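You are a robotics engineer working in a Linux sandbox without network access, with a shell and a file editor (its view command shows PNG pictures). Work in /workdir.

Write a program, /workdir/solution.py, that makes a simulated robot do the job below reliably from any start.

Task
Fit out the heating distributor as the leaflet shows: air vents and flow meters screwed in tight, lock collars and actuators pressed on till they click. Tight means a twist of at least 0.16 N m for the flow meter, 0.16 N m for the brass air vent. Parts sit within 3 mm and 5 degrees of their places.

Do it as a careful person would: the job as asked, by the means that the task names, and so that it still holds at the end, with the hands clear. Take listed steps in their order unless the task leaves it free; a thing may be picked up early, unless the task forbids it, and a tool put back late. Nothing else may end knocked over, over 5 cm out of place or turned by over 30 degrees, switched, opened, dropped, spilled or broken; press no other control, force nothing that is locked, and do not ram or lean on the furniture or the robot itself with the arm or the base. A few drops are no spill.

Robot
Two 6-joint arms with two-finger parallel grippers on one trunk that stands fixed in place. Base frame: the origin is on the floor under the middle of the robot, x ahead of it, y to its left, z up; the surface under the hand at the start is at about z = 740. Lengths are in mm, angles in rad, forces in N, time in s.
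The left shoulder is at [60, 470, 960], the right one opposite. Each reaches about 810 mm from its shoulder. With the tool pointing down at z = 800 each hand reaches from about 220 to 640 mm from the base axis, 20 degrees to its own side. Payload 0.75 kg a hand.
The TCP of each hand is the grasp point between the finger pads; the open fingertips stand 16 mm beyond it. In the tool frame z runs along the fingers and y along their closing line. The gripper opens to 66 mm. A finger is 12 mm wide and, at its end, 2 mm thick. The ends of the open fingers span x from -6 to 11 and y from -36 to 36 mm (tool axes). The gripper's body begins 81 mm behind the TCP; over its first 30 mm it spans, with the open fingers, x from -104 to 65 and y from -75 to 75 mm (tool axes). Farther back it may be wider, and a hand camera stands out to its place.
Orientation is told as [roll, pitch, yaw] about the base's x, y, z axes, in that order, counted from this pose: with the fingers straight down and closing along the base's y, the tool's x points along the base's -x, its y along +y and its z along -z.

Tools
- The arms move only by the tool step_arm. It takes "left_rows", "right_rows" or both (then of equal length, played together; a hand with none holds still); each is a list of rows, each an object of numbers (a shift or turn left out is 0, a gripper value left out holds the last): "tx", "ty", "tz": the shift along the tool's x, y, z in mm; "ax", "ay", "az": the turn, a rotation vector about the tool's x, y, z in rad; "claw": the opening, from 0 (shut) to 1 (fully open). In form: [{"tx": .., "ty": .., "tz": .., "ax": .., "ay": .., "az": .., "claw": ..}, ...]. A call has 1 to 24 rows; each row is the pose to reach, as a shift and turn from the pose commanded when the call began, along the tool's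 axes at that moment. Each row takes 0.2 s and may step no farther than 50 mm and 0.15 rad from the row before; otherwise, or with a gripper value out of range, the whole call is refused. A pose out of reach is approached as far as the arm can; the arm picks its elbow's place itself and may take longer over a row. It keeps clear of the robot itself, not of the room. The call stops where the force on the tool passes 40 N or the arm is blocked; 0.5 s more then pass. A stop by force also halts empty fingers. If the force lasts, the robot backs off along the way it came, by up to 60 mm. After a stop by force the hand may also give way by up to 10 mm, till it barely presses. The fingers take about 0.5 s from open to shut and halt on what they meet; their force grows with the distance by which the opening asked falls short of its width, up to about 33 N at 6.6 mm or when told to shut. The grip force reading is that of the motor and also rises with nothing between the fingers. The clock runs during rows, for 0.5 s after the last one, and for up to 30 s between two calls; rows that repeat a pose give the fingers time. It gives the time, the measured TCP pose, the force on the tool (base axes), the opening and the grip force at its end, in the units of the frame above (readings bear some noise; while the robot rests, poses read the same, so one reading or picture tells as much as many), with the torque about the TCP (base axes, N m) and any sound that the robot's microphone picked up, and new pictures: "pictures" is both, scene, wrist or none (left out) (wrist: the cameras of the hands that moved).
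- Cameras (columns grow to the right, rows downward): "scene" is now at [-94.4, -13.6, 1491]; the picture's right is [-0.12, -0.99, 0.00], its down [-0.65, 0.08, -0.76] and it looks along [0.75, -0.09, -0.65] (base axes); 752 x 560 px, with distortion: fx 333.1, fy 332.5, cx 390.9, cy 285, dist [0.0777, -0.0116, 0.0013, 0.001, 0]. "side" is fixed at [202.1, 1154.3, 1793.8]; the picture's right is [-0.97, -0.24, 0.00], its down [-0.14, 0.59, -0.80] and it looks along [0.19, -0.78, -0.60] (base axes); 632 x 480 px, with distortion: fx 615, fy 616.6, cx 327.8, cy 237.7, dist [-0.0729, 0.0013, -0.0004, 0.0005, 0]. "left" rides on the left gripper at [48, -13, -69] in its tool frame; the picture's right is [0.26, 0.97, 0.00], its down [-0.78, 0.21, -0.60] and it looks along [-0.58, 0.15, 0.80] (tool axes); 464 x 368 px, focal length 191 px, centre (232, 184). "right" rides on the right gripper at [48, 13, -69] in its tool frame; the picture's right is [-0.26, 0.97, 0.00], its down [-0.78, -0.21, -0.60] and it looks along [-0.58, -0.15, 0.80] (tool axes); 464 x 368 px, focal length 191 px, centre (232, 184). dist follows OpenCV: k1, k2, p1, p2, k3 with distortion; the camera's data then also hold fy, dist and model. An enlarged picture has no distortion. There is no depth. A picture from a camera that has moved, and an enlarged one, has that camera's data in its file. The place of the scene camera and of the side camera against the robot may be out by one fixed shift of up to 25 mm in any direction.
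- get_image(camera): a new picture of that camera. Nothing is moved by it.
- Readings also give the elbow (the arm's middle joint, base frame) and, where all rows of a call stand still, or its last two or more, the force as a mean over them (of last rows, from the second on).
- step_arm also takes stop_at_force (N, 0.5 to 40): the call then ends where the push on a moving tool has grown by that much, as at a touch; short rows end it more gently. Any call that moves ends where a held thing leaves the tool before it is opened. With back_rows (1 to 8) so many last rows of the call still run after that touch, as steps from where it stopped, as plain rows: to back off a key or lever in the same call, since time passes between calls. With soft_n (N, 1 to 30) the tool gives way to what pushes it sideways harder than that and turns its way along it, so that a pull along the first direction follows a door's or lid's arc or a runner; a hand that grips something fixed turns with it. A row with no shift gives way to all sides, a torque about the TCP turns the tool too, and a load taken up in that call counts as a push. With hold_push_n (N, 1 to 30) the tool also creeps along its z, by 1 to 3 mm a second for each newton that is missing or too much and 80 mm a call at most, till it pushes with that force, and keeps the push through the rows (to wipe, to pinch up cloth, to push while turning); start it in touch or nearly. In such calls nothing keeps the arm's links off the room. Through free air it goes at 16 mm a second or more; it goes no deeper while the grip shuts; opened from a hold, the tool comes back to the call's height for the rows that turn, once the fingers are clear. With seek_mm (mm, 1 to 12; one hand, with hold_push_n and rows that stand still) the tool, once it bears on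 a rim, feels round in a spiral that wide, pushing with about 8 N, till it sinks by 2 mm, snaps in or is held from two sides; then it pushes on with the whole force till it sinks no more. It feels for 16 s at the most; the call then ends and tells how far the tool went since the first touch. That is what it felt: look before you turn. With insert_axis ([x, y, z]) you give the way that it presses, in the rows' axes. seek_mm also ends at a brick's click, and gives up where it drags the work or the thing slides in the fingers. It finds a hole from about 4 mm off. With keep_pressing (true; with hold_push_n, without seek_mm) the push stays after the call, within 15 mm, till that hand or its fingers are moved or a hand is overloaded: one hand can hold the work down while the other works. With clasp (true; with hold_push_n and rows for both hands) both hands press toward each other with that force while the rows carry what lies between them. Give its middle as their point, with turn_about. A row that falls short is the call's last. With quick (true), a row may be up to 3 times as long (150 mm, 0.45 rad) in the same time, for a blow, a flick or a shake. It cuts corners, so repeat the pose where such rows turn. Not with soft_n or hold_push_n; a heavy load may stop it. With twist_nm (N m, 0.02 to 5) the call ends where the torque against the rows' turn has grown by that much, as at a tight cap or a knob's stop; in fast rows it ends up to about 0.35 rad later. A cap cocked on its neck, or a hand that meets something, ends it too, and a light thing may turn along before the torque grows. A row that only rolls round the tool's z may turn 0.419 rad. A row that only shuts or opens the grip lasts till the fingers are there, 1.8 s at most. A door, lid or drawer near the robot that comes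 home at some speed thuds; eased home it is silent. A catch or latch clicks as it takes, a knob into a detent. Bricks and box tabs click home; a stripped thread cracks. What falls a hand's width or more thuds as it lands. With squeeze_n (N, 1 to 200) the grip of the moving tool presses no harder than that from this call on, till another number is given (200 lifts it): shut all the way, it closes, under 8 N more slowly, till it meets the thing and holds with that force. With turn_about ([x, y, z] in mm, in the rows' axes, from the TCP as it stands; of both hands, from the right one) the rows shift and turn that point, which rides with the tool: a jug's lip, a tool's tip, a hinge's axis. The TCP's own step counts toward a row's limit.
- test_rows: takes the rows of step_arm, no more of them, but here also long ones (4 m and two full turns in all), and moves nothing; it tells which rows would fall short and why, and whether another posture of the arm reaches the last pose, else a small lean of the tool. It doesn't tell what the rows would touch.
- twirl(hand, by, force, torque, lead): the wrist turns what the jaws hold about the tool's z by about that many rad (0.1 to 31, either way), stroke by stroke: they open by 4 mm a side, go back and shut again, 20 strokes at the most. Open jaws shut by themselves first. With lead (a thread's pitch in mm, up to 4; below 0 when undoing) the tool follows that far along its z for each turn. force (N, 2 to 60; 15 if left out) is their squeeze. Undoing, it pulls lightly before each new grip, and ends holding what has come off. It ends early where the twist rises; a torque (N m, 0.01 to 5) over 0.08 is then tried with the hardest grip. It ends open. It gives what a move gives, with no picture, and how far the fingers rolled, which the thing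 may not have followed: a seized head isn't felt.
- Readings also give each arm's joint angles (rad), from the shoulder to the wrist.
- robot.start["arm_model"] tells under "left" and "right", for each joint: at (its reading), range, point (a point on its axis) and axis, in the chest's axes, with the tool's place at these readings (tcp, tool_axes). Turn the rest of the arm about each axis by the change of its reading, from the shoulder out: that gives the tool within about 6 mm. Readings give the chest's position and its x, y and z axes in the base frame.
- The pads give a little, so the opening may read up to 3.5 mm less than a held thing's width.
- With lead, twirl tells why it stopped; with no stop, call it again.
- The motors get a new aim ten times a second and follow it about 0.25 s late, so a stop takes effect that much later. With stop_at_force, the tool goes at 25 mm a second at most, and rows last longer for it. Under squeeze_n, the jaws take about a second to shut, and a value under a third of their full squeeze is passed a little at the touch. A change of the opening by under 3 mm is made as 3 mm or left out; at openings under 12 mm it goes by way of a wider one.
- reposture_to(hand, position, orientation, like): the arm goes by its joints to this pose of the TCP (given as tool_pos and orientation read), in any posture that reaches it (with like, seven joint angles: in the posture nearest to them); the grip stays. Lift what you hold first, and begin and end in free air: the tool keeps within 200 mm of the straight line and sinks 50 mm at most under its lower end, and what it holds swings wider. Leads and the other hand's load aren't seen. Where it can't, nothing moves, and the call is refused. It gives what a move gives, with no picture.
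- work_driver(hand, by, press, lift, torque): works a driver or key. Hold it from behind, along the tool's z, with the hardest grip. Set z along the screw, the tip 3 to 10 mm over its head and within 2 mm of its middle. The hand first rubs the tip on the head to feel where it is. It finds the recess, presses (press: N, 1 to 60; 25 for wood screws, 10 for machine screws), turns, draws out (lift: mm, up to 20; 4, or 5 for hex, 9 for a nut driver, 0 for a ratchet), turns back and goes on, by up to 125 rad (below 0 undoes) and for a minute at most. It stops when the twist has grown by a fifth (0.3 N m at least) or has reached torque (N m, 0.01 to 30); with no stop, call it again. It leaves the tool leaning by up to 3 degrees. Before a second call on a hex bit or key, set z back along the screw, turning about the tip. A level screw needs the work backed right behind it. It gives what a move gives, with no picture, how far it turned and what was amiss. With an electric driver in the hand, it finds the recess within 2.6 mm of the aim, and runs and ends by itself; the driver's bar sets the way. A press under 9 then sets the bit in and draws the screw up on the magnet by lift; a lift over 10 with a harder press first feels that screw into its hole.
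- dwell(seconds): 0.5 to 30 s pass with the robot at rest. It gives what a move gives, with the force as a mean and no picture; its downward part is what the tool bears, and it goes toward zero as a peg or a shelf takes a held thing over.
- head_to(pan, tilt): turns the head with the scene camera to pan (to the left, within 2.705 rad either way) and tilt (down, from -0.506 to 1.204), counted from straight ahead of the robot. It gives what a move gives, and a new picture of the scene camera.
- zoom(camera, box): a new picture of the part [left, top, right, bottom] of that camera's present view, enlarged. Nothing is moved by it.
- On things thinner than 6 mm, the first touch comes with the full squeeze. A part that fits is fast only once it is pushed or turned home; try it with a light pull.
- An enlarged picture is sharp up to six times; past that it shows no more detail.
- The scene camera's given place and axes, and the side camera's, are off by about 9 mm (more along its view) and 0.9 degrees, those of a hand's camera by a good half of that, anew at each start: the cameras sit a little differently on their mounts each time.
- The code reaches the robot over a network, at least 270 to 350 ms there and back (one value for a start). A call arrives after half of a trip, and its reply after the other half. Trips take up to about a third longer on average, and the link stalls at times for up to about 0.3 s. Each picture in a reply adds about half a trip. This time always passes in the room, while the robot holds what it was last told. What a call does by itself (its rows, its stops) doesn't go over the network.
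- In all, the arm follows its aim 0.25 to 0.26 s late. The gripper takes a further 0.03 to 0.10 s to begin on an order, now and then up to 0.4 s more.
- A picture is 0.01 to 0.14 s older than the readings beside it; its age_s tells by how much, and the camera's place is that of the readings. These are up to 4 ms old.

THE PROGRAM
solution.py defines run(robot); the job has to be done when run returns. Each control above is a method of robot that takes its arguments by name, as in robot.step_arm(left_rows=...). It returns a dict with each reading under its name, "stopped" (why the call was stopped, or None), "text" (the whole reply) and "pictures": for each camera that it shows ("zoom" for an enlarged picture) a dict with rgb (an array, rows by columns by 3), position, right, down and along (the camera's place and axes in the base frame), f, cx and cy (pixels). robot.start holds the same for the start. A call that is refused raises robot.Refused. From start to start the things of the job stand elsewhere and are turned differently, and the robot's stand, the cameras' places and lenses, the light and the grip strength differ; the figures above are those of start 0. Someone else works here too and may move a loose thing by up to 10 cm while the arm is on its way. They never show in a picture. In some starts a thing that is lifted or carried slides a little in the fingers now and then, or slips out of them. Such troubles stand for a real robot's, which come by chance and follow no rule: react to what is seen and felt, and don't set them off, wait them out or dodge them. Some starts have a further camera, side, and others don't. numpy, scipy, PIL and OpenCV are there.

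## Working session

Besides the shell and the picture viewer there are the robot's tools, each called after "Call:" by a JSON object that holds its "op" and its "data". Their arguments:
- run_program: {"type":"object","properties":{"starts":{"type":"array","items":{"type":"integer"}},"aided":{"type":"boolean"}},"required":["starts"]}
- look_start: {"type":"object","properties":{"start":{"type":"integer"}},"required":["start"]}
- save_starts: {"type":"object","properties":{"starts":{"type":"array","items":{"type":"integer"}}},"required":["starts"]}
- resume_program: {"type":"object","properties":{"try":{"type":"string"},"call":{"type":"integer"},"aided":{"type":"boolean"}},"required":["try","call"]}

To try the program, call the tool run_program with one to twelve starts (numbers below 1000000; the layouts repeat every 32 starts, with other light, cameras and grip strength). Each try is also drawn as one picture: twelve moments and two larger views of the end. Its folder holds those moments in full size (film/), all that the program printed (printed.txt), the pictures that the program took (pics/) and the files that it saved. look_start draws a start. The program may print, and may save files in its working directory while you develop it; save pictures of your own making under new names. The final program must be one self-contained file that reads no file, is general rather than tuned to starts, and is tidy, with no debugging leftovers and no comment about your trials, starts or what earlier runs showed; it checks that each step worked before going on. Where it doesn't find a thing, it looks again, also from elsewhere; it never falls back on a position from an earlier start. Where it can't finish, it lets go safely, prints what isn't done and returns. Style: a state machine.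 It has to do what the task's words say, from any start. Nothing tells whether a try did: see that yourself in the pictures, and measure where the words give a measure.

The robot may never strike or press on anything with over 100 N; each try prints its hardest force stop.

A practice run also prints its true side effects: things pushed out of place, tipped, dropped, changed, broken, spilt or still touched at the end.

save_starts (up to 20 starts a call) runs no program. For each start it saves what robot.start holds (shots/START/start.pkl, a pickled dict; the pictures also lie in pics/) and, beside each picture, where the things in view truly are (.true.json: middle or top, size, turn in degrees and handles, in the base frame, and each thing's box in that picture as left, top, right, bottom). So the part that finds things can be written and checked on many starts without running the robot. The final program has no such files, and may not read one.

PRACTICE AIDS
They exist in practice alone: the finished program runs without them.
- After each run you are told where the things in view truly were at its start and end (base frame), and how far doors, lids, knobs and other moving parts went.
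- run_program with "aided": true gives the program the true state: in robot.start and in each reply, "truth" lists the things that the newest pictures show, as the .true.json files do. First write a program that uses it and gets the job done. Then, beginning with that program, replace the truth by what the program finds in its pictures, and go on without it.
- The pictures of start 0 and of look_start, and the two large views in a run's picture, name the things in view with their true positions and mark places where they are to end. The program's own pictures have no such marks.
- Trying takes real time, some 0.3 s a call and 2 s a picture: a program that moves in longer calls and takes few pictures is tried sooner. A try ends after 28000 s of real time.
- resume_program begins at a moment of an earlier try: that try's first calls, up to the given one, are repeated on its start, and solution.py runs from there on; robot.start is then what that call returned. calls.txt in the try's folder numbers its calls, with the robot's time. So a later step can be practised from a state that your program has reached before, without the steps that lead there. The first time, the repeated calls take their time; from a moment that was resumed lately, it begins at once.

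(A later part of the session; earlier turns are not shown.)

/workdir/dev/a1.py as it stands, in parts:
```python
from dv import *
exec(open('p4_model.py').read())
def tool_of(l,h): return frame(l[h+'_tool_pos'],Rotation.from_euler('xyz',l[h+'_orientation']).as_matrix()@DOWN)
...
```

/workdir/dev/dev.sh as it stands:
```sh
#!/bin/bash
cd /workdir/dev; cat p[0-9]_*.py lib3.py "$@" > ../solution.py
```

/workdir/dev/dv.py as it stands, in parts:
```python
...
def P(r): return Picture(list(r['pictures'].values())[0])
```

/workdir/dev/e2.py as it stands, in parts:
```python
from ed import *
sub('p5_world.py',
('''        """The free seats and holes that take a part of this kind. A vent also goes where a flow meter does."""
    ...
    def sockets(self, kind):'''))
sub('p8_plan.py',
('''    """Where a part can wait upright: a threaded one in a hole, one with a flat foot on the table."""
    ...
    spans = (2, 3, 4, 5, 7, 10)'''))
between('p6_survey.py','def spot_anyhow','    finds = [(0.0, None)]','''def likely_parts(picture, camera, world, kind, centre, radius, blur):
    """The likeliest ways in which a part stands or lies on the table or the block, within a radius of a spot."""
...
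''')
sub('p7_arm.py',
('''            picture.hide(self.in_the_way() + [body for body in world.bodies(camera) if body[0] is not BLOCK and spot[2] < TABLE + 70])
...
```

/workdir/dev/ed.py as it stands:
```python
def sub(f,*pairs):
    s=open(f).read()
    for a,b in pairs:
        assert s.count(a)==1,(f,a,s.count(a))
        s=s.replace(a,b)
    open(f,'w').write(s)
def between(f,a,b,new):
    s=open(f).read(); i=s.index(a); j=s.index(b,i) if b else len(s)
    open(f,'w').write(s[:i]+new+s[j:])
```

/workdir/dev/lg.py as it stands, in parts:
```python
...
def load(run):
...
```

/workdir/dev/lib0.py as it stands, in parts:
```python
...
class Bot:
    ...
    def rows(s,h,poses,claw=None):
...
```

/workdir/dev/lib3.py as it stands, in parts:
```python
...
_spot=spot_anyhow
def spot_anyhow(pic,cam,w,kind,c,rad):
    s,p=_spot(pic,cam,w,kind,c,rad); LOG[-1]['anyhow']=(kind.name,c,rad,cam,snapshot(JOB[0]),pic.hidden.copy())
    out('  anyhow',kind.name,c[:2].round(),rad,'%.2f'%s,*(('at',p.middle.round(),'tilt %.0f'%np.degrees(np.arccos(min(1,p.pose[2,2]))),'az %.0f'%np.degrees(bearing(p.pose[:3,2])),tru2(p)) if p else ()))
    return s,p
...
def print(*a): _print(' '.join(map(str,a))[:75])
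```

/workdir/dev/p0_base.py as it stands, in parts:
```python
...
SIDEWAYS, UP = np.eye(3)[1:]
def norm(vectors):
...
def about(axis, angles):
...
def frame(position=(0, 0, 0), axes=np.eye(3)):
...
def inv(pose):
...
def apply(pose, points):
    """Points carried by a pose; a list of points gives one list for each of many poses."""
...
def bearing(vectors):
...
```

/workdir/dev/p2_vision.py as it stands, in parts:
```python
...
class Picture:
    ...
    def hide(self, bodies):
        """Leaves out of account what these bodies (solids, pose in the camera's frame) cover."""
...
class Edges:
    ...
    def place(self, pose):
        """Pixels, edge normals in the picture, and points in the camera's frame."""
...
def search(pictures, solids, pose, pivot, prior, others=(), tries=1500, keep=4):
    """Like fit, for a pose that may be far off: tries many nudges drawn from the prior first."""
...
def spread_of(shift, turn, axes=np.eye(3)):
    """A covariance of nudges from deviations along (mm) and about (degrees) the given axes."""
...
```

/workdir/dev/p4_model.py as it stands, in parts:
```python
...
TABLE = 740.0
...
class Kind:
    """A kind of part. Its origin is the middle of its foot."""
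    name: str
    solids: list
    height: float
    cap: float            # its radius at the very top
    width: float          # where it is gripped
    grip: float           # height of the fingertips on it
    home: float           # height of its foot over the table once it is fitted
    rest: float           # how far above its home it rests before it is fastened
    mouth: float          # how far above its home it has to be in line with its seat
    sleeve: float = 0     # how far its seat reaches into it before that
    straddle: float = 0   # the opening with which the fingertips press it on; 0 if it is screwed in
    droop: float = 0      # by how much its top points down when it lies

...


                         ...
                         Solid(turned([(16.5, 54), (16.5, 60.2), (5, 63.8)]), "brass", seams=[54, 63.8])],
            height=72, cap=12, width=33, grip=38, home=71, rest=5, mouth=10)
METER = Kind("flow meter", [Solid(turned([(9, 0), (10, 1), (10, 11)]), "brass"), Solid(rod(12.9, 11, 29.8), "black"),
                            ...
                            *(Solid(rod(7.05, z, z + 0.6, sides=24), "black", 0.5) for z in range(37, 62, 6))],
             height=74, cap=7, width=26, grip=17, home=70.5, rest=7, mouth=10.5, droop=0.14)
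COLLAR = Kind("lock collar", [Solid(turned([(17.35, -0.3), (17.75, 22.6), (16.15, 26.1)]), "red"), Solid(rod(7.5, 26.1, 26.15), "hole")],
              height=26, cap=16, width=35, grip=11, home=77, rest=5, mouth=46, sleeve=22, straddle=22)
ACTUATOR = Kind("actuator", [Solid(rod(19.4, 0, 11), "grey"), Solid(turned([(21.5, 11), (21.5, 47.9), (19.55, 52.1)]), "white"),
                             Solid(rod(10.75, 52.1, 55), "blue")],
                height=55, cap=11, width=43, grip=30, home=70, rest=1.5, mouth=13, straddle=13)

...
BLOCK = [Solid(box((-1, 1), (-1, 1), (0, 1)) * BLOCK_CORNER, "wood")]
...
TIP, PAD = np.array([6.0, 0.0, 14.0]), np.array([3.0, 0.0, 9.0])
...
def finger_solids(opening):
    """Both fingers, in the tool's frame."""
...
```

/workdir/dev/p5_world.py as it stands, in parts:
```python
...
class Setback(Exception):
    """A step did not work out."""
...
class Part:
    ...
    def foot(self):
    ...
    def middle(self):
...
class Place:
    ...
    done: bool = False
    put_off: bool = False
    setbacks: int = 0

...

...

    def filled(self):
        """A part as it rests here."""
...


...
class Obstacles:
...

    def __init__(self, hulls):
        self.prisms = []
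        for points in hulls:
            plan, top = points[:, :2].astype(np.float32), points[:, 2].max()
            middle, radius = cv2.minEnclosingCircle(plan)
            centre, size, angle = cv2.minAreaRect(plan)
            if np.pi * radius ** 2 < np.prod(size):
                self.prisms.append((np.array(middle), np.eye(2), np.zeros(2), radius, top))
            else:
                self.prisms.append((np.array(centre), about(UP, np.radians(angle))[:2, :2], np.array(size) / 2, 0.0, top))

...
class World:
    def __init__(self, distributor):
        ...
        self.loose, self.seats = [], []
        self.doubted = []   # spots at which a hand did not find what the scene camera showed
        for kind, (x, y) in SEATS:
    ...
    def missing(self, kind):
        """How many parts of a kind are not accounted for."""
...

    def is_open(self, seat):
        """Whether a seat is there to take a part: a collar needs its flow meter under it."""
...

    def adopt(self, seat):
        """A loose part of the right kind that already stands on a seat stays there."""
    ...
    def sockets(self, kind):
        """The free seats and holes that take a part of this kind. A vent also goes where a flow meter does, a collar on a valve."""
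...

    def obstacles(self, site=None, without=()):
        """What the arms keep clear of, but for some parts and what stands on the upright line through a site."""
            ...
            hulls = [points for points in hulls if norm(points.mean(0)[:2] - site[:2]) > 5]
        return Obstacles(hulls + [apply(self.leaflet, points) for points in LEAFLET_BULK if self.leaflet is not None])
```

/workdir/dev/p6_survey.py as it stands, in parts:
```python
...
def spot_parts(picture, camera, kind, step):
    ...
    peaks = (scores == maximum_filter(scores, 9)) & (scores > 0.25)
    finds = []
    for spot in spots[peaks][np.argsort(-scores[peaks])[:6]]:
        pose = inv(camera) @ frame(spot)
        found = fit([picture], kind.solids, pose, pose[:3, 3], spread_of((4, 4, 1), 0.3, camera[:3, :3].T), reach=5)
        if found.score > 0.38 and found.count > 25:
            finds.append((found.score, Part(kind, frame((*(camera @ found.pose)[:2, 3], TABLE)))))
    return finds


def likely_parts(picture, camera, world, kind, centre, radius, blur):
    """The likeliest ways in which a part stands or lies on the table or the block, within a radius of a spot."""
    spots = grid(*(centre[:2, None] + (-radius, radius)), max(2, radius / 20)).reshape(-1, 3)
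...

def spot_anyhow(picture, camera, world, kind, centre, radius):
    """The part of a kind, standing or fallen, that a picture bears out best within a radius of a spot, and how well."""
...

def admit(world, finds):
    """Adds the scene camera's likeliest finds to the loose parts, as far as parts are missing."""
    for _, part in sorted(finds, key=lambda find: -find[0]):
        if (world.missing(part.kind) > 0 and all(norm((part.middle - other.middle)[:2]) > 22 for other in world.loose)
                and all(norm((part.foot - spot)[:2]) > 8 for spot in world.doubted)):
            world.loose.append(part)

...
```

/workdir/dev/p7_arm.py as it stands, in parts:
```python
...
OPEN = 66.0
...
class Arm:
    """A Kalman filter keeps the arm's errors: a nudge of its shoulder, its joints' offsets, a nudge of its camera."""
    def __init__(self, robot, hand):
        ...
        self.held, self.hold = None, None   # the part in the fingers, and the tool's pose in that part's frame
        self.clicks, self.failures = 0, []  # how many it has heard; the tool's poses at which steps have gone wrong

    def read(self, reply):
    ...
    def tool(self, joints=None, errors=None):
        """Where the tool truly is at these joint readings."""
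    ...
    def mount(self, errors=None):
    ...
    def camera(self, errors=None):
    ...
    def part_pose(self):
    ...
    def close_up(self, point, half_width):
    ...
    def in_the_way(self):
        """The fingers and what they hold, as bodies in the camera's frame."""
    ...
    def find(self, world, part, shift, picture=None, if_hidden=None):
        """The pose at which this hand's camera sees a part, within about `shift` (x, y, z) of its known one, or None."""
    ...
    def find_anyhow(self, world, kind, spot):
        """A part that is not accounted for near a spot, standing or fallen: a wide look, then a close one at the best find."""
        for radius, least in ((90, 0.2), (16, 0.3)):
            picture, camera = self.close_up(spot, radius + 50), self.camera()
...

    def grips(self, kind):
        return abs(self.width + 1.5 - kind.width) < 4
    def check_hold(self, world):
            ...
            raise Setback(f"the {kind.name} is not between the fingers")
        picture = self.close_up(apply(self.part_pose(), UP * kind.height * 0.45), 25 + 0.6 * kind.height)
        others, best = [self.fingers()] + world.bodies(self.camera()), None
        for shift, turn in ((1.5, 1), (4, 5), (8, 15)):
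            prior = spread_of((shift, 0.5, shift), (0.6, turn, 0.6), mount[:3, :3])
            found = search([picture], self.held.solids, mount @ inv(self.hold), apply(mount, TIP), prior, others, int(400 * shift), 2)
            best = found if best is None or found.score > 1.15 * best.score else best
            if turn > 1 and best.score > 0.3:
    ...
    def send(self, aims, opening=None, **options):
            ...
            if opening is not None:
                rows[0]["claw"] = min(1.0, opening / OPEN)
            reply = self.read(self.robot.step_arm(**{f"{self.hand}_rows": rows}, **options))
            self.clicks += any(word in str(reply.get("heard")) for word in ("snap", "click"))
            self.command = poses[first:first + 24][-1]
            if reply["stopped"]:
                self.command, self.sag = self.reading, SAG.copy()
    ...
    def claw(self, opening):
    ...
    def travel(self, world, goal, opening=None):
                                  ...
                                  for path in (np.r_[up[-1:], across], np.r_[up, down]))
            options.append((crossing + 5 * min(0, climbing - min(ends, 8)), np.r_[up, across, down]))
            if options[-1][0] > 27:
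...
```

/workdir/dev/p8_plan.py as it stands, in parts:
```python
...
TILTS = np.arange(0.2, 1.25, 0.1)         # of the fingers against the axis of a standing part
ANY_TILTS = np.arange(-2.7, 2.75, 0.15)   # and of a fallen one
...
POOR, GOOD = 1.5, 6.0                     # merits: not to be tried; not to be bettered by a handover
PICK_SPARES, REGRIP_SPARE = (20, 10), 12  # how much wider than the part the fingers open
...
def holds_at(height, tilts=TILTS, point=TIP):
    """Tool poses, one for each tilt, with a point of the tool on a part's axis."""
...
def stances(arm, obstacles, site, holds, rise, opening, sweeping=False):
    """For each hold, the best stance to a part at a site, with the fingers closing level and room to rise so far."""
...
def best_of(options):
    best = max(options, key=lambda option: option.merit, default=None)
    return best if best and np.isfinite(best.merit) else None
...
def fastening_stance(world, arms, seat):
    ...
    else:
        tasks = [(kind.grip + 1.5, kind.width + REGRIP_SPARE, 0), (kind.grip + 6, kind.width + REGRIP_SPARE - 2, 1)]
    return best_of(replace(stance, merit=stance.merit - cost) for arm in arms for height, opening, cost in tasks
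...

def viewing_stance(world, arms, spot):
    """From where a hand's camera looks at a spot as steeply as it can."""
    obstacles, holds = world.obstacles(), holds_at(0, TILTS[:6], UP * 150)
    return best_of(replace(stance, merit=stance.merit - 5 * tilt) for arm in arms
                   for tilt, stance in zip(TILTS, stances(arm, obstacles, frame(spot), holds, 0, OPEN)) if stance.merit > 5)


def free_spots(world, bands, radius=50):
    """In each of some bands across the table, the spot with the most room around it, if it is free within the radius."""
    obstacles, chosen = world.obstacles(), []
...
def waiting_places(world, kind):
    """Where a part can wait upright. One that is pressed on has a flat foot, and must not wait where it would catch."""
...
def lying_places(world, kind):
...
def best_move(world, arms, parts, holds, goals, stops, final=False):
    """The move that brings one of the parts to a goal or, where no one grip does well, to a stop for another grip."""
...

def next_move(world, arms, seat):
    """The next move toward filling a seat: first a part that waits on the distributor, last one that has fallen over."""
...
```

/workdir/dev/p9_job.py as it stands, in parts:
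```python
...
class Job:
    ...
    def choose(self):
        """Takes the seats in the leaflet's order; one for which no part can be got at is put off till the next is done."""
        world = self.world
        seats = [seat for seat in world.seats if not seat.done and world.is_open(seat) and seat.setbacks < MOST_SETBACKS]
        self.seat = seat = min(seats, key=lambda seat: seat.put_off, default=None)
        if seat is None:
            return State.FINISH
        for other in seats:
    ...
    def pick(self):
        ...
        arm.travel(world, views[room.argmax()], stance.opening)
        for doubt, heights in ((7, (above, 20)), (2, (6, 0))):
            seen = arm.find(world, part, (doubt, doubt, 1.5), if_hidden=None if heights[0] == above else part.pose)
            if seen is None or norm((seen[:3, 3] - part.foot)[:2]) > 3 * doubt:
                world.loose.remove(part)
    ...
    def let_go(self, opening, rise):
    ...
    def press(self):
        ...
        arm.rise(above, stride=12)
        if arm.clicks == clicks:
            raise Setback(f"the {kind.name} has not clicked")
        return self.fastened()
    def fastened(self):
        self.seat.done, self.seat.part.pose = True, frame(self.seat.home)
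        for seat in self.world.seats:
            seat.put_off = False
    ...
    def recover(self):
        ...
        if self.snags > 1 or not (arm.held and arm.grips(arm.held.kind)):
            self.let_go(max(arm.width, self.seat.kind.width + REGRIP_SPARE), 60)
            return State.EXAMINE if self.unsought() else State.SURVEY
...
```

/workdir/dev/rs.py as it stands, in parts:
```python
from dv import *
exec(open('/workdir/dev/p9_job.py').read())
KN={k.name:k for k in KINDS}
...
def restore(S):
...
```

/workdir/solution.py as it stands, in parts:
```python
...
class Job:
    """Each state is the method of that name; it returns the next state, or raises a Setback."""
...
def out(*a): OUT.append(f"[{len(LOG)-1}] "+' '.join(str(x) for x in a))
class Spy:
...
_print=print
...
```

```bash
cd /workdir/dev && pkill -f t3.py; cat > e3.py <<'E'
from ed import *
sub('p4_model.py',
('''    grip: float           # height of the fingertips on it
''','''    grip: float           # height of the fingertips on it
    high_grip: float      # and where there is no room for them so low
'''),
('grip=38,','grip=38, high_grip=52,'),('grip=17,','grip=17, high_grip=22,'),('grip=11,','grip=11, high_grip=16,'),('grip=30,','grip=30, high_grip=40,'))
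sub('p5_world.py',
('''    put_off: bool = False
''','''    clicked: bool = False
    put_off: bool = False
'''),
('''    def __init__(self, hulls):
        self.prisms = []
        for points in hulls:
            plan, top = points[:, :2].astype(np.float32), points[:, 2].max()
''','''    def __init__(self, hulls, margin):
        self.prisms = []
        for points in hulls:
            plan, top = points[:, :2].astype(np.float32), points[:, 2].max() + margin
'''),
('np.zeros(2), radius, top))','np.zeros(2), radius + margin, top))'),
('np.array(size) / 2, 0.0, top))','np.array(size) / 2, margin, top))'),
('def obstacles(self, site=None, without=()):','def obstacles(self, site=None, without=(), margin=0.0):'),
('if self.leaflet is not None])','if self.leaflet is not None], margin)'),
('''    def is_open(self, seat):''','''    def is_near(self, point):
        """Whether a point is on, under or close by the distributor."""
        return (abs(apply(inv(self.distributor), point)[:2]) < (105, 185)).all()

    def is_open(self, seat):'''))
between('p6_survey.py','def spot_anyhow','def admit','''def spot_anyhow(picture, camera, world, kind, centre, radius, guesses):
    """The part of a kind, standing, leaning or fallen, that a picture bears out best within a radius of a spot, and how well."""
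    blur, bodies = max(2.0, 0.6 * max(2, radius / 20) * picture.focal[0] / norm(centre - camera[:3, 3])), world.bodies(camera)
    guesses = guesses + [place.filled() for place in world.sockets(kind) if norm(place.rest - centre) < radius + kind.height / 2]
    if centre[2] < TABLE + 70:
        picture.hide([body for body in bodies if body[0] is not BLOCK])
        guesses += likely_parts(picture, camera, world, kind, centre, radius, blur)

    def fitted(part, method, shift, turn, **options):
        prior = spread_of(shift, turn, camera[:3, :3].T)
        found = method([picture], part.solids, inv(camera) @ part.pose, apply(inv(camera), part.middle), prior, bodies, **options)
        return found.score * (found.count > 40), replace(part, pose=camera @ found.pose)

    finds = [fitted(part, fit, (4, 4, 1.5), 0.3 if part.upright else (4, 4, 8), reach=3 * blur) for part in guesses]
    finds.sort(key=lambda find: -find[0])
    leaning = [fitted(part, search, 5, 12, tries=2000) for score, part in finds[:3] if score > 0.1 and not part.sunk]
    return max(finds + [(0.8 * score, part) for score, part in leaning], key=lambda find: find[0], default=(0.0, None))


''')
between('p7_arm.py','        for radius, least in ((90','    def grips','''        finds = []
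        for radius, least in ((90, 0.16), (16, 0.22)):
            picture = self.close_up(spot, radius + 50)
            picture.hide(self.in_the_way())
            score, part = spot_anyhow(picture, self.camera(), world, kind, spot, radius, finds)
            if score < least:
                return None
            finds, spot = [part], part.middle
        return part

''')
sub('p7_arm.py',
('''        self.clicks, self.failures = 0, []  # how many it has heard; the tool's poses at which steps have gone wrong
''','''        self.opening = OPEN                 # as last commanded
        self.clicks, self.pops = 0, []      # how often a part was heard to click on; where the tool was when one came off
        self.failures = []                  # the tool's poses at which steps have gone wrong
'''),
('''                rows[0]["claw"] = min(1.0, opening / OPEN)
''','''                rows[0]["claw"], self.opening = min(1.0, opening / OPEN), opening
'''),
('''            self.command = poses[first:first + 24][-1]
''','''            self.pops += [self.tool()[:3, 3]] * ("pop" in str(reply.get("heard")))
            self.command = poses[first:first + 24][-1]
'''),
('np.r_[up, across, down]))','np.r_[up, up[-1:], across, across[[-1, -1]], down]))'),
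('''        for shift, turn in ((1.5, 1), (4, 5), (8, 15)):
            prior = spread_of((shift, 0.5, shift), (0.6, turn, 0.6), mount[:3, :3])
            found = search([picture], self.held.solids, mount @ inv(self.hold), apply(mount, TIP), prior, others, int(400 * shift), 2)
''','''        for shift, slide, turn in ((1.5, 0, 1), (4, 0, 5), (7, 6, 15), (4, 20, 8)):
            pose = mount @ inv(self.hold) @ frame(-UP * slide)
            prior = spread_of((shift, 0.5, shift), (0.6, turn, 0.6), mount[:3, :3])
            prior[:3, :3] += np.outer(pose[:3, 2], pose[:3, 2]) * (0.4 * slide) ** 2
            found = search([picture], self.held.solids, pose, apply(mount, TIP), prior, others, int(400 * shift), 2)
'''),
('''        picture = self.close_up(apply(self.part_pose(), UP * kind.height * 0.45), 25 + 0.6 * kind.height)
''','''        picture = self.close_up(apply(self.part_pose(), UP * kind.height * 0.4), 25 + 0.6 * kind.height)
'''))
between('p8_plan.py','def viewing_stance','def free_spots','''def viewing_stance(world, arms, spot):
    """From where a hand's camera looks at a spot as steeply and as closely as it can, well clear of everything."""
    obstacles = world.obstacles(margin=18)
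    return best_of(replace(stance, merit=stance.merit - 5 * tilt - distance / 30) for arm in arms for distance in (150, 200)
                   for tilt, stance in zip(TILTS, stances(arm, obstacles, frame(spot), holds_at(0, TILTS[:7], UP * distance), 0, OPEN))
                   if stance.merit > 5)


''')
between('p8_plan.py','def next_move',None,'''def move_of(world, arms, parts, goals, stops, final=False):
    """The best move of one of some parts, all standing or all fallen; a standing one is gripped higher up where that helps."""
    kind = parts[0].kind
    if not parts[0].upright:
        return best_move(world, arms, parts, holds_at(kind.grip + 3, ANY_TILTS, PAD), goals, lying_places(world, kind))
    move = best_move(world, arms, parts, holds_at(kind.grip), goals, stops, final)
    if move and move.merit > GOOD - 1:
        return move
    higher = best_move(world, arms, parts, holds_at(kind.high_grip), goals, stops, final)
    return best_of([move, higher and replace(higher, merit=higher.merit - 1)])


def clearing_move(world, arms):
    """A part on the table so near the distributor that fitted ones would bar the way to it is taken away first."""
    for part in world.loose:
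        if world.is_near(part.middle) and part.middle[2] < TABLE + 60:
            places = [place for place in waiting_places(world, part.kind) if not (place.rest[2] < TABLE + 60 and world.is_near(place.rest))]
            move = move_of(world, arms, [part], [place for place in places if not world.is_near(place.rest)] or places, [])
            if move:
                return move
    return None


def next_move(world, arms, seat):
    """The next move toward filling a seat: first a part that waits on the distributor, last one that has fallen over."""
    parts = [part for part in world.loose if part.kind is seat.kind]
    standing = [part for part in parts if part.upright]
    standing = [part for part in standing if part.foot[2] > TABLE + 50] or standing
    places = [place for place in waiting_places(world, seat.kind) if place is not seat]
    move = clearing_move(world, arms) or standing and move_of(world, arms, standing, [seat], places, final=True)
    for part in parts:
        if not move and not part.upright:
            move = move_of(world, arms, [part], places, [])
    return move or None
''')
sub('p8_plan.py',
('''    best = max(options, key=lambda option: option.merit, default=None)''','''    best = max(filter(None, options), key=lambda option: option.merit, default=None)'''),
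('(kind.grip + 6, kind.width','(kind.grip + 6, kind.width'))
sub('p9_job.py',
('self.let_go(max(arm.width, self.seat.kind.width + REGRIP_SPARE), 60)','self.let_go(arm.opening or arm.width + REGRIP_SPARE, 60)'),
('''        world = self.world
        seats = [seat for seat in world.seats if not seat.done''','''        world = self.world
        for arm in self.arms:
            while arm.pops:
                world.doubt_clicks(arm.pops.pop())
        seats = [seat for seat in world.seats if not seat.done'''),
('''        if arm.clicks == clicks:
''','''        if arm.clicks == clicks and not seat.clicked:
'''),
('''        self.seat.done, self.seat.part.pose = True, frame(self.seat.home)
''','''        self.seat.done, self.seat.clicked, self.seat.part.pose = True, bool(self.seat.kind.straddle), frame(self.seat.home)
'''),
('''        for doubt, heights in ((7, (above, 20)), (2, (6, 0))):
            seen = arm.find(world, part, (doubt, doubt, 1.5), if_hidden=None if heights[0] == above else part.pose)
''','''        seen = None
        for doubt, heights in ((7, (above, 20)), (2, (6, 0))):
            seen = arm.find(world, part, (doubt, doubt, 1.5), if_hidden=seen)
'''))
sub('p5_world.py',('''    def adopt(self, seat):''','''    def doubt_clicks(self, point):
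        """Something was heard to come off near a point: what has clicked on there is to be pressed again."""
        for seat in self.seats:
            seat.done &= not (seat.clicked and norm(seat.home - point) < 130)

    def adopt(self, seat):'''))
sub('lib3.py',
('def spot_anyhow(pic,cam,w,kind,c,rad):\n    s,p=_spot(pic,cam,w,kind,c,rad)','def spot_anyhow(pic,cam,w,kind,c,rad,g):\n    s,p=_spot(pic,cam,w,kind,c,rad,g)'))
E
python3 e3.py; cat > f2.py <<'E'
from rs import *
import time
def redo(run,idx):
    L=load('/workdir/runs/'+run); g=[]
    for i in idx:
        name,c,rad,cam,S,hid=L[i]['anyhow']; w,arms=restore(S); pic=P(L[i]); t0=time.time()
        pic.hide([(finger_solids(L[i]['width']),inv(L[i]['mount']))])
        s,p=spot_anyhow(pic,cam,w,KN[name],c,rad,g if rad<20 else [])
        flip=abs(bearing(w.distributor[:3,0]))>1.5
        T=w.distributor@inv(frame((550,10,740),about(UP,np.pi)) if flip else frame((550,-10,740)))
        tr=[(apply(T,t['centre'])-p.middle,t['tilt']) for t in L[i].get('truth') or [] if p and name.split()[-1] in t['name']]
        print(i,rad,'%.2f'%s,p and (p.middle.round(),'tilt %.0f az %.0f'%(np.degrees(np.arccos(min(1,p.pose[2,2]))),np.degrees(bearing(p.pose[:3,2])))),min(tr,key=lambda x:norm(x[0])) if tr else '','%.1fs'%(time.time()-t0))
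        g=[p] if p else []
if __name__=='__main__': redo(sys.argv[1],list(map(int,sys.argv[2:])))
E
export OMP_NUM_THREADS=1 OPENBLAS_NUM_THREADS=1; python3 f2.py 022_start4 92 93 102 103 106 107 110 113 116 133 1241 1256 1301 & python3 f2.py 022_start2 1559 1560 1567 1568 1571 1572 > o1.txt; python3 t3.py 2v >> o1.txt; wait; cat o1.txt
```

```text
92 90 0.36 (array([540., -44., 779.]), 'tilt 14 az -175') (array([ 1.14,  1.46, -3.28]), 14) 1.4s
93 16 0.41 (array([540., -44., 779.]), 'tilt 14 az -175') (array([ 1.03,  1.28, -2.9 ]), 14) 1.4s
102 90 0.38 (array([540., -44., 779.]), 'tilt 14 az -174') (array([ 1.02,  0.65, -2.77]), 14) 1.2s
103 16 0.48 (array([540., -44., 779.]), 'tilt 14 az -174') (array([ 1.01,  0.58, -2.57]), 14) 1.9s
106 90 0.37 (array([540., -43., 779.]), 'tilt 14 az -174') (array([ 0.71,  0.23, -3.37]), 14) 1.5s
107 16 0.48 (array([540., -43., 779.]), 'tilt 14 az -174') (array([ 0.77,  0.14, -3.15]), 14) 1.4s
110 90 0.12 (array([563., -22., 756.]), 'tilt 91 az -90') (array([-22.04, -20.44,  19.91]), 14) 0.6s
113 90 0.11 (array([556.,   8., 756.]), 'tilt 90 az 105') (array([-15.01, -50.52,  19.52]), 14) 0.6s
116 90 0.16 (array([565., -31., 755.]), 'tilt 83 az -126') (array([-24.09, -11.52,  20.92]), 14) 0.8s
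133 90 0.09 (array([545., -35., 757.]), 'tilt 89 az 148') (array([-3.4 , -7.85, 19.5 ]), 14) 0.4s
1241 90 0.01 (array([ 580., -173.,  756.]), 'tilt 90 az -92') (array([21.45, 49.47, 90.59]), 0) 0.5s
1256 90 0.02 (array([ 395., -184.,  756.]), 'tilt 89 az -86') (array([145.77, 140.66,  19.8 ]), 14) 0.7s
1301 90 0.14 (array([588., -21., 756.]), 'tilt 90 az 43') (array([-47.16, -22.33,  19.7 ]), 14) 0.5s
1559 90 0.33 (array([435., 332., 762.]), 'tilt 85 az -17') (array([-3.45,  1.76,  0.42]), 90) 1.9s
1560 16 0.28 (array([435., 332., 761.]), 'tilt 87 az -18') (array([-3.2 ,  1.57,  0.89]), 90) 1.9s
1567 90 0.35 (array([435., 332., 762.]), 'tilt 86 az -18') (array([-3.03,  2.15,  0.47]), 90) 1.4s
1568 16 0.24 (array([435., 332., 762.]), 'tilt 85 az -17') (array([-3.12,  2.31,  0.22]), 90) 1.5s
1571 90 0.42 (array([433., 332., 761.]), 'tilt 87 az -18') (array([-1.82,  1.47,  0.86]), 90) 1.6s
1572 16 0.32 (array([433., 332., 761.]), 'tilt 87 az -17') (array([-1.49,  1.48,  1.44]), 90) 1.6s
  air v [558. 164.] l t0.3 h5±0 m8.4 -> [375. 375.] l t0.3 h40±0 m8.1 | [ 502. -232.] r t0.8 h-30±0 m7.8 -> [600.  10.] r t0.8 h40±0 m8.4 | [600.  10.] l t0.7 h-40±0 m8.6 -> [500. 132.] l t0.7 h20±35 m7.2 | F l t0.5 h-40±50 m8.6
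  air v [ 493. -302.] r t1.0 h-70±0 m7.3 -> [600.  65.] r t1.0 h35±0 m7.2 | [600.  65.] l t0.5 h-35±0 m8.9 -> [600. 132.] l t0.5 h-30±35 m8.1 | F l t0.5 h-30±35 m8.1
  flow  [ 573. -217.] r t0.7 h-10±0 m7.6 -> [600.  10.] r t0.7 h40±0 m7.2 | [600.  10.] l t0.7 h-40±0 m8.6 -> [600.  65.] l t0.7 h-5±10 m5.2 | F l t0.7 h-5±10 m1.6
  flow  [ 565. -276.] r t0.8 h-35±0 m6.8 -> [600.  10.] r t0.8 h40±20 m6.3 | F r t0.8 h40±20 m6.3
  flow  [ 557. -336.] r t0.7 h-20±0 m7.6 -> [600. -45.] r t0.7 h40±35 m7.2 | F r t0.7 h40±35 m7.3
  lock  [646. 374.] l t0.5 h10±0 m8.8 -> [500.  10.] l t0.5 h-45±0 m9.0 | [500.  10.] r t0.6 h45±0 m8.8 -> [600. -45.] r t0.6 h40±0 m8.8 | F r t0.6 h40±0 m8.8
  lock  [723. 195.] l t0.9 h-50±0 m7.8 -> [600.  10.] l t0.9 h-10±0 m7.9 | F l t0.7 h-25±0 m8.5
  lock  [577. 321.] l t0.6 h-55±0 m8.3 -> [600.  65.] l t0.6 h-20±0 m8.7 | F l t0.5 h-30±0 m8.9
  actua [549. 255.] l t0.5 h-55±0 m8.7 -> [500. -45.] l t0.5 h-50±0 m8.9 | F r t0.5 h45±0 m9.0
  actua [477. 314.] l t0.5 h-65±0 m8.5 -> [500.  10.] l t0.5 h-45±0 m9.0 | F l t0.5 h-45±0 m9.0
  actua [375. 375.] l t0.5 h35±0 m8.3 -> [500.  65.] l t0.5 h-75±0 m8.7 | F l t0.5 h-45±0 m9.0
2v [245. -34.] v:8,8,7,F9 v:7,8,F8 m:7,5,F2 m:6,F6 m:7,F7 c:9,9,F9 c:8,F8 c:8,F9 a:9,F9 a:8,F9 a:8,F9 51s
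```

```bash
cd /workdir/dev && cat > e4.py <<'E'
from ed import *
sub('p7_arm.py',
('((90, 0.16), (16, 0.22))','((90, 0.16), (16, 0.21))'),
('''            if score < least:
''','''            if score < least or world.doubts(part) > 2:
'''))
sub('p6_survey.py',
('''        if (world.missing(part.kind) > 0 and all(norm((part.middle - other.middle)[:2]) > 22 for other in world.loose)
                and all(norm((part.foot - spot)[:2]) > 8 for spot in world.doubted)):
''','''        if (world.missing(part.kind) > 0 and not world.doubts(part)
                and all(norm((part.middle - other.middle)[:2]) > 22 for other in world.loose)):
'''))
sub('p5_world.py',
('''    def is_near(self, point):''','''    def doubts(self, part):
        """How often a hand has not found a part where this one seems to be."""
        return sum(norm((part.foot - spot)[:2]) < 8 for spot in self.doubted)

    def is_near(self, point):'''),
('# spots at which a hand did not find what the scene camera showed','# spots at which a hand did not find the part that it came for'))
E
python3 e4.py; cat > exp2.py <<'E'

# ---- forced drops in a whole job
DROP=[None]; INJECT=[None]; DROPPED=set(); RNG=[None]
_pick=Job.pick
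def pick(self):
    if RNG[0] is None: RNG[0]=np.random.default_rng(int(abs(self.world.distributor[0,3])*1000)+SEED)
    if self.seat not in DROPPED and RNG[0].random()<SHARE:
        DROP[0]=int(RNG[0].integers(4,14) if RNG[0].random()<0.7 else RNG[0].integers(14,26))
    DROPPED.add(self.seat)
    return _pick(self)
Job.pick=pick
_letgo=Job.let_go
def let_go(self,*a): DROP[0]=None; return _letgo(self,*a)
Job.let_go=let_go
_send=Arm.send
def send(a,aims,opening=None,**o):
    if a.held and DROP[0] is not None:
        k=DROP[0]
        if k<len(aims):
            DROP[0]=None; j=max(0,k-5)
            if j: _send(a,aims[:j])
            INJECT[0]=(k-j,min(1,(a.width+12)/66))
            _send(a,list(aims[j:k+3])+[aims[min(k+2,len(aims)-1)]]); out('DROP',a.held.kind.name,a.part_pose()[:3,3]); a.claw(0)
            raise Setback('forced drop')
        DROP[0]-=len(aims)
    return _send(a,aims,opening,**o)
Arm.send=send
_ga=Spy.__getattr__
def ga(s,name):
    f=_ga(s,name)
    def g(**k):
        if name=='step_arm' and INJECT[0]:
            rows=k.get('left_rows') or k['right_rows']; rows[min(INJECT[0][0],len(rows)-1)]['claw']=INJECT[0][1]; INJECT[0]=None
        return f(**k)
    return g
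Spy.__getattr__=ga
def print(*a):
    if 'Not done' in str(a[0]) or 'All' in str(a[0]): _print(*a)
SEED=0; SHARE=0.6
E
./dev.sh exp2.py; python3 -c "import ast;ast.parse(open('../solution.py').read())"
```

```text
(no output)
```

Call:
{"op": "run_program", "data": {"starts": [1,3,5], "aided": true}}

```text
start 1: the program ran to its end; ended at 2794 s after 1228 calls; force stops 0; side effects: hm vent1 was dropped, not set down; hm head2 was dropped, not set down; hm head3 was dropped, not set down; picture: runs/023_start1/film.png
truly, at the start (base frame, mm): brass air vent middle [540.0, 269.0, 787.0], turned -88.0 degrees; brass air vent middle [542.0, 199.0, 787.0], turned -88.0 degrees; flow meter middle [472.0, 293.0, 788.0], turned -88.0 degrees; flow meter middle [473.0, 233.0, 788.0], turned -88.0 degrees; flow meter middle [475.0, 173.0, 788.0], turned -88.0 degrees; red lock collar middle [399.0, -250.0, 753.0], turned -108.0 degrees; red lock collar middle [477.0, -295.0, 753.0], turned -88.0 degrees; red lock collar middle [387.0, -326.0, 753.0], turned -75.0 degrees; white valve actuator middle [580.0, -190.0, 767.0], turned -94.0 degrees; white valve actuator middle [671.0, -342.0, 767.0], turned -52.0 degrees; white valve actuator middle [535.0, -387.0, 767.0], turned -91.0 degrees; drilled wooden block middle [507.0, 234.0, 751.0], turned -88.0 degrees
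truly, at the end (base frame, mm): brass air vent middle [500.0, -132.0, 847.0], turned -174.0 degrees; brass air vent middle [600.0, -132.0, 847.0], turned -74.0 degrees; flow meter middle [592.0, 115.0, 752.0], turned -119.0 degrees; flow meter middle [500.0, -65.0, 848.0], turned -124.0 degrees; flow meter middle [545.0, -38.0, 752.0], turned -33.0 degrees; red lock collar middle [500.0, -65.0, 830.0], turned -143.0 degrees; red lock collar middle [545.0, -287.0, 753.0], turned -80.0 degrees; red lock collar middle [387.0, -326.0, 753.0], turned -75.0 degrees; white valve actuator middle [600.0, 45.0, 838.0], turned -24.0 degrees; white valve actuator middle [600.0, -10.0, 838.0], turned 11.0 degrees; white valve actuator middle [600.0, -65.0, 838.0], turned 28.0 degrees
Not done: flow meter, flow meter, lock collar, lock collar

start 3: the program ran to its end; ended at 1983 s after 919 calls; force stops 0; side effects: none; picture: runs/023_start3/film.png
truly, at the start (base frame, mm): brass air vent middle [486.0, 299.0, 787.0], turned -122.0 degrees; brass air vent middle [449.0, 240.0, 787.0], turned -122.0 degrees; flow meter middle [443.0, 356.0, 788.0], turned -122.0 degrees; flow meter middle [410.0, 306.0, 788.0], turned -122.0 degrees; flow meter middle [378.0, 255.0, 788.0], turned -122.0 degrees; red lock collar middle [409.0, -261.0, 753.0], turned -87.0 degrees; red lock collar middle [463.0, -283.0, 753.0], turned -99.0 degrees; red lock collar middle [509.0, -366.0, 753.0], turned -76.0 degrees; white valve actuator middle [589.0, -198.0, 767.0], turned -86.0 degrees; white valve actuator middle [580.0, -308.0, 767.0], turned -91.0 degrees; white valve actuator middle [668.0, -337.0, 767.0], turned -79.0 degrees; drilled wooden block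 middle [439.0, 287.0, 751.0], turned -122.0 degrees
truly, at the end (base frame, mm): brass air vent middle [608.0, 182.0, 756.0], turned -73.0 degrees; brass air vent middle [600.0, -132.0, 847.0], turned -57.0 degrees; flow meter middle [500.0, -65.0, 848.0], turned -67.0 degrees; flow meter middle [320.0, 366.0, 752.0], turned -125.0 degrees; flow meter middle [500.0, -10.0, 848.0], turned -48.0 degrees; red lock collar middle [500.0, -65.0, 830.0], turned -28.0 degrees; red lock collar middle [536.0, -256.0, 753.0], turned -37.0 degrees; red lock collar middle [500.0, -10.0, 830.0], turned 16.0 degrees; white valve actuator middle [600.0, -10.0, 838.0], turned -95.0 degrees; white valve actuator middle [600.0, -65.0, 838.0], turned 8.0 degrees; white valve actuator middle [600.0, 45.0, 838.0], turned 25.0 degrees
Not done: air vent, flow meter, lock collar

start 5: the program ran to its end; ended at 3314 s after 1498 calls; force stops 0; side effects: none; picture: runs/023_start5/film.png
truly, at the start (base frame, mm): brass air vent middle [439.0, 260.0, 787.0], turned -88.0 degrees; brass air vent middle [441.0, 190.0, 787.0], turned -88.0 degrees; flow meter middle [370.0, 283.0, 788.0], turned -88.0 degrees; flow meter middle [372.0, 223.0, 788.0], turned -88.0 degrees; flow meter middle [374.0, 163.0, 788.0], turned -88.0 degrees; red lock collar middle [507.0, -218.0, 753.0], turned -69.0 degrees; red lock collar middle [464.0, -321.0, 753.0], turned -74.0 degrees; red lock collar middle [417.0, -392.0, 753.0], turned -76.0 degrees; white valve actuator middle [451.0, -150.0, 767.0], turned -92.0 degrees; white valve actuator middle [542.0, -321.0, 767.0], turned -112.0 degrees; white valve actuator middle [664.0, -390.0, 767.0], turned -113.0 degrees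; drilled wooden block middle [406.0, 224.0, 751.0], turned -88.0 degrees
truly, at the end (base frame, mm): brass air vent middle [500.0, -132.0, 847.0], turned -103.0 degrees; brass air vent middle [600.0, -132.0, 847.0], turned -85.0 degrees; flow meter middle [500.0, 45.0, 848.0], turned 91.0 degrees; flow meter middle [500.0, -65.0, 848.0], turned -160.0 degrees; flow meter middle [500.0, -10.0, 848.0], turned 118.0 degrees; red lock collar middle [500.0, 45.0, 830.0], turned -77.0 degrees; red lock collar middle [500.0, -10.0, 830.0], turned 6.0 degrees; red lock collar middle [500.0, -65.0, 830.0], turned 6.0 degrees; white valve actuator middle [600.0, 45.0, 838.0], turned -60.0 degrees; white valve actuator middle [600.0, -10.0, 838.0], turned -36.0 degrees; white valve actuator middle [359.0, -207.0, 767.0], turned -170.0 degrees
Not done: actuator
```

```bash
cd /workdir/dev && cat > tq.sh <<'E'
#!/bin/bash
# short trace of a run: drops, setbacks, moves and good hand finds
awk -v a=${2:-0} -v b=${3:-99999} '{k=substr($1,2)+0; if(k<a||k>b) next} /SETBACK forced/{next} /anyhow/{ if($0 !~ / 16 0\./) {n++; next} } /DROP|SETBACK|  move |anyhow|LOOK_AROUND|LAY_DOWN|Trace|Error|pop/{ if(n>1) printf "(%d looks) ",n; n=0; print}' /workdir/runs/$1/trace.txt | sed 's/  */ /g; s/\[ /[/g; s/; the commanded.*//; s/ (the readings.*//; s/±0//; s/stopped in row [0-9]* ([a-z]* hand): //; s/\([0-9]\)\.[0-9]*\([] ]\)/\1\2/g; s/air vent/vent/; s/flow meter/meter/; s/lock collar/collar/' | cut -c1-130
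E
sed -i 's|; s/\\(\[0-9\]\\)\\.\[0-9\]\*\\(\[\] \]\\)/\\1\\2/g|; s/\\([0-9][0-9]\\)\\.[0-9]*\\([] ]\\)/\\1\\2/g|' tq.sh; chmod +x tq.sh; ./tq.sh 023_start1; echo; ./tq.sh 023_start3
```

```text
[42] move meter [455 172 751 ] l t0.50 h-75 m8.6 -> [481 45 817] 8.6
[55] DROP meter [464 135 857]
[63] anyhow meter [456 174] 16 0.30 at [456 174 785] tilt 0 az -41 TRUE d[-1.9 0.9 3. ] tilt 0
[68] move meter [456 174 748 ] l t0.20 h-65 m6.6 -> [481 45 817] 6.9
[100] move actuator [561 -189 740 ] r t0.50 h45 m8.8 -> [350 87 740 ] 8.8
[131] move vent [522 200 751 ] l t0.50 h-60 m8.7 -> [481 -9.8 811 ] 8.5
[164] move vent [481 -9.8 811 ] r t0.60 h45 m8.8 -> [581 -131 816 ] 8.4
[284] move vent [521 269 751 ] l t0.50 h-55 m8.6 -> [481 -9.8 811 ] 8.7
[297] DROP vent [518 255 941]
[305] anyhow vent [514 306] 16 0.15 at [502 306 778] tilt 92 az 2 TRUE d[125 26 -22] tilt 90
[309] LOOK_AROUND t=673 cpu=110
[313] anyhow vent [625 333] 16 0.53 at [623 333 755] tilt 89 az -160 TRUE d[3.9 -0.5 1.1] tilt 90
[313] move vent [657 345 754] l t-0.90 h175 m8.2 -> [455 173 751 ] 8.0
[345] move vent [455 173 751 ] l t0.50 h-70 m8.6 -> [523 199 751 ] 8.6
[375] move vent [523 199 751 ] l t0.50 h0 m8.7 -> [481 -9.8 811 ] 8.7
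[409] move vent [481 -9.8 811 ] r t0.50 h45 m9.0 -> [481 -131 816 ] 8.7
[529] move meter [481 45 817] l t0.70 h-70 m8.3 -> [481 -64 817] 7.7
[544] DROP meter [477 -35 857]
(2 looks) [559] anyhow meter [550 -6.] 16 0.32 at [541 -10 749] tilt 89 az 100 TRUE d[-53 -43 80] tilt 93
[564] move meter [454 232 751 ] l t0.70 h20 m7.5 -> [481 -64 817] 6.3
[855] move meter [453 292 751 ] l t0.50 h-70 m8.5 -> [481 -9.8 817] 8.1
[869] DROP meter [495 69 853]
(2 looks) [884] LOOK_AROUND t=1758 cpu=190
[889] anyhow meter [550 93] 16 0.25 at [551 93 757] tilt 87 az -123 TRUE d[22 22 -5.1] tilt 98
[896] move collar [458 -293 740 ] r t0.50 h65 m8.5 -> [481 -64 822 ] 8.6
[907] DROP collar [465 -297 806]
[915] anyhow collar [527 -288] 16 0.54 at [527 -289 752] tilt 179 az -21 TRUE d[-0.2 1.8 0.8] tilt 180
[919] move collar [380 -249 740 ] r t0.50 h75 m8.4 -> [481 -64 822 ] 8.5
[969] move actuator [350 87 740 ] l t0.60 h-95 m8.3 -> [581 45 811] 8.3
[1020] move actuator [652 -340 740 ] r t0.80 h40 m7.9 -> [581 -9.5 811] 8.0
[1034] DROP actuator [656 -344 929 ]
[1042] anyhow actuator [658 -335] 16 0.45 at [658 -336 765] tilt 0 az 139 TRUE d[-2.5 0.4 1.7] tilt 0
[1047] move actuator [657 -335 737] r t0.80 h-25 m7.9 -> [581 -9.5 811] 8.0
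[1102] move actuator [516 -385 740 ] r t0.80 h75 m7.7 -> [581 -64 811] 5.4
[1116] DROP actuator [585 -276 930 ]
[1128] LOOK_AROUND t=2452 cpu=515
[1132] anyhow actuator [528 -375] 16 0.50 at [527 -375 759] tilt 90 az -127 TRUE d[-1.3 0.3 3.4] tilt 90
[1132] move actuator [543 -353 758] r t0.90 h-10 m8.2 -> [362 62 740 ] 7.7
[1165] move actuator [362 62 740 ] r t0.80 h85 m7.9 -> [581 -64 811] 5.4

[41] move vent [498 280 751 ] l t0.50 h-70 m8.5 -> [508 -27 811 ] 8.5
[55] DROP vent [531 164 862]
[63] anyhow vent [565 210] 16 0.42 at [566 210 757] tilt 90 az -20 TRUE d[-0.8 1.3 -1.2] tilt 90
[68] move vent [460 222 751 ] l t0.50 h-80 m8.5 -> [508 -27 811 ] 8.5
[99] move vent [508 -27 811 ] r t0.60 h45 m8.8 -> [607 -150 816 ] 8.5
[219] move vent [532 222 756] l t1.50 h-10 m8.0 -> [508 -82 811 ] 6.6
[235] DROP vent [566 75 845]
[247] LOOK_AROUND t=559 cpu=97
[252] anyhow vent [619 165] 16 0.36 at [618 166 755] tilt 90 az 16 TRUE d[0.6 -2.4 1.1] tilt 90
[257] move meter [455 339 751 ] l t0.70 h-85 m7.4 -> [508 -82 817] 7.5
[379] move meter [421 288 751 ] l t0.50 h-80 m8.4 -> [508 -27 817] 8.1
[393] DROP meter [471 216 862]
[405] LOOK_AROUND t=917 cpu=149
(2 looks) [413] anyhow meter [333 351] 16 0.49 at [334 351 753] tilt 96 az 147 TRUE d[-1.6 -0.4 -0.7] tilt 98
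[413] move meter [389 238 751 ] l t0.50 h-90 m8.4 -> [508 -27 817] 8.1
[567] move collar [514 -382 740 ] r t0.50 h-35 m8.5 -> [508 -27 822 ] 8.5
[621] move collar [468 -299 740 ] r t0.50 h-25 m8.5 -> [508 -82 822 ] 8.5
[635] DROP collar [473 -296 933]
[643] anyhow collar [542 -274] 16 0.43 at [542 -274 753] tilt 175 az -157 TRUE d[-0.1 -0. 0.4] tilt 180
[647] move collar [415 -277 740 ] r t0.50 h-20 m8.4 -> [508 -82 822 ] 8.5
[697] move actuator [672 -354 740 ] r t0.50 h10 m9.0 -> [375 87 740 ] 8.6
[730] move actuator [375 87 740 ] l t0.50 h-95 m8.5 -> [609 26 811] 8.5
[780] move actuator [594 -215 740 ] r t0.70 h60 m8.1 -> [608 -28 811] 8.2
[830] move actuator [584 -325 740 ] r t0.70 h-20 m8.1 -> [608 -83 811] 6.6
[844] DROP actuator [592 -289 940]
[852] anyhow actuator [584 -326] 16 0.46 at [585 -326 767] tilt 0 az 151 TRUE d[-2.2 0.6 -0.5] tilt 0
[857] move actuator [585 -326 740 ] r t0.70 h-5 m8.0 -> [608 -83 811] 6.6
```

```bash
cd /workdir/dev && ./tq.sh 023_start5
```

```text
[42] move actuator [456 -167 740 ] r t0.50 h0 m8.6 -> [312 50 740 ] 8.6
[74] move vent [449 171 751 ] l t0.50 h0 m8.6 -> [507 -28 811 ] 8.5
[107] move vent [507 -28 811 ] r t0.60 h45 m8.8 -> [606 -150 816 ] 8.5
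[228] move vent [447 241 751 ] l t0.50 h10 m8.5 -> [507 -28 811 ] 8.6
[261] move vent [507 -28 811 ] r t0.50 h45 m9.0 -> [506 -150 816 ] 8.7
[382] move meter [382 144 751 ] l t0.70 h10 m7.5 -> [506 -83 817] 7.1
[397] DROP meter [502 -80 858]
(2 looks) [417] LOOK_AROUND t=929 cpu=120
[422] anyhow meter [418 7.] 16 0.47 at [418 7. 752] tilt 95 az 151 TRUE d[1. 0. 0.] tilt 98
[422] move meter [380 204 751 ] l t0.70 h25 m7.5 -> [506 -83 817] 6.3
[618] move meter [378 262 751 ] l t0.50 h15 m8.4 -> [507 -28 817] 8.1
[630] DROP meter [376 261 821]
[638] anyhow meter [356 337] 16 0.35 at [357 337 750] tilt 94 az 75 TRUE d[-2. -0.1 1.6] tilt 98
[643] move meter [450 -10 755] l t-1.20 h-180 m8.7 -> [507 26 817] 7.6
[676] move meter [507 26 817] l t0.50 h-45 m9.0 -> [507 -28 817] 8.2
[796] move meter [347 301 752] l t0.90 h10 m6.7 -> [383 142 751 ] 4.0
[809] DROP meter [343 310 884]
[818] anyhow meter [356 345] 16 0.36 at [356 344 752] tilt 94 az 76 TRUE d[0.1 1.9 0.1] tilt 98
[822] move meter [347 308 754] l t0.90 h25 m8.3 -> [383 142 751 ] 4.3
[856] move meter [383 142 751 ] l t0.50 h0 m8.5 -> [507 26 817] 8.5
[976] move collar [513 -235 740 ] r t0.60 h75 m8.3 -> [507 26 822 ] 8.3
[1027] move collar [470 -338 740 ] r t0.50 h-30 m8.4 -> [507 -28 822 ] 8.5
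[1078] move collar [422 -409 740 ] r t0.50 h-40 m8.4 -> [506 -83 822 ] 8.5
[1122] move actuator [312 50 740 ] l t0.60 h-20 m8.3 -> [607 26 811] 8.3
[1170] move actuator [669 -407 740 ] r t0.70 h-25 m8.2 -> [607 -28 811] 8.2
[1185] DROP actuator [636 -109 917]
[1197] LOOK_AROUND t=2528 cpu=292
[1201] anyhow actuator [523 -253] 16 0.27 at [523 -253 757] tilt 178 az -164 TRUE d[-3.4 -1.6 10 ] tilt 180
[1201] move actuator [547 -338 740 ] r t0.70 h-25 m8.0 -> [607 -28 811] 8.1
[1246] move actuator [523 -252 784] r t-2.25 h140 m5.4 -> [427 -337 761] LYING 6.2
[1261] DROP actuator [427 -328 813 ]
[1269] anyhow actuator [464 -314] 16 0.52 at [463 -315 759] tilt 90 az -179 TRUE d[0.1 0.7 2.6] tilt 90
[1273] move actuator [490 -314 759] r t0.90 h15 m7.5 -> [325 50 740] 7.5
[1307] move actuator [325 50 740] r t0.70 h30 m8.1 -> [606 -83 811] 6.9
[1336] SETBACK the actuator does not go in
[1340] SETBACK there is no room for the actuator as it sits in the fingers
[1344] LAY_DOWN t=2859 cpu=376
[1364] LOOK_AROUND t=2919 cpu=379
(3 looks) [1377] anyhow actuator [377 121] 16 0.28 at [376 120 771] tilt 55 az 93 TRUE d[230 -93 67] tilt 0
[1380] move actuator [377 97 755 ] l t0.45 h-10 m8.2 -> [375 -87 740 ] 8.3
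[1384] SETBACK the actuator is not where it was seen
[1395] anyhow actuator [365 146] 16 0.24 at [365 147 783] tilt 73 az 3 TRUE d[241 -120 54] tilt 0
[1408] move actuator [339 146 775] l t0.60 h15 m8.3 -> [375 -87 740 ] 8.3
[1412] SETBACK the actuator is not where it was seen
[1421] SETBACK the right hand has met something
[1432] anyhow actuator [363 181] 16 0.26 at [364 180 788] tilt 77 az 3 TRUE d[243 -154 50] tilt 0
[1444] move actuator [336 179 781] l t1.05 h0 m8.2 -> [375 -87 740 ] 7.5
[1448] SETBACK the actuator is not where it was seen
[1458] anyhow actuator [362 226] 16 0.25 at [363 226 782] tilt 75 az 3 TRUE d[244 -199 55] tilt 0
[1471] move actuator [336 224 775] l t0.60 h-5 m8.3 -> [375 -87 740 ] 8.4
[1475] SETBACK the actuator is not where it was seen
[1485] anyhow actuator [365 169] 16 0.26 at [365 168 788] tilt 77 az 3 TRUE d[242 -141 50] tilt 0
```

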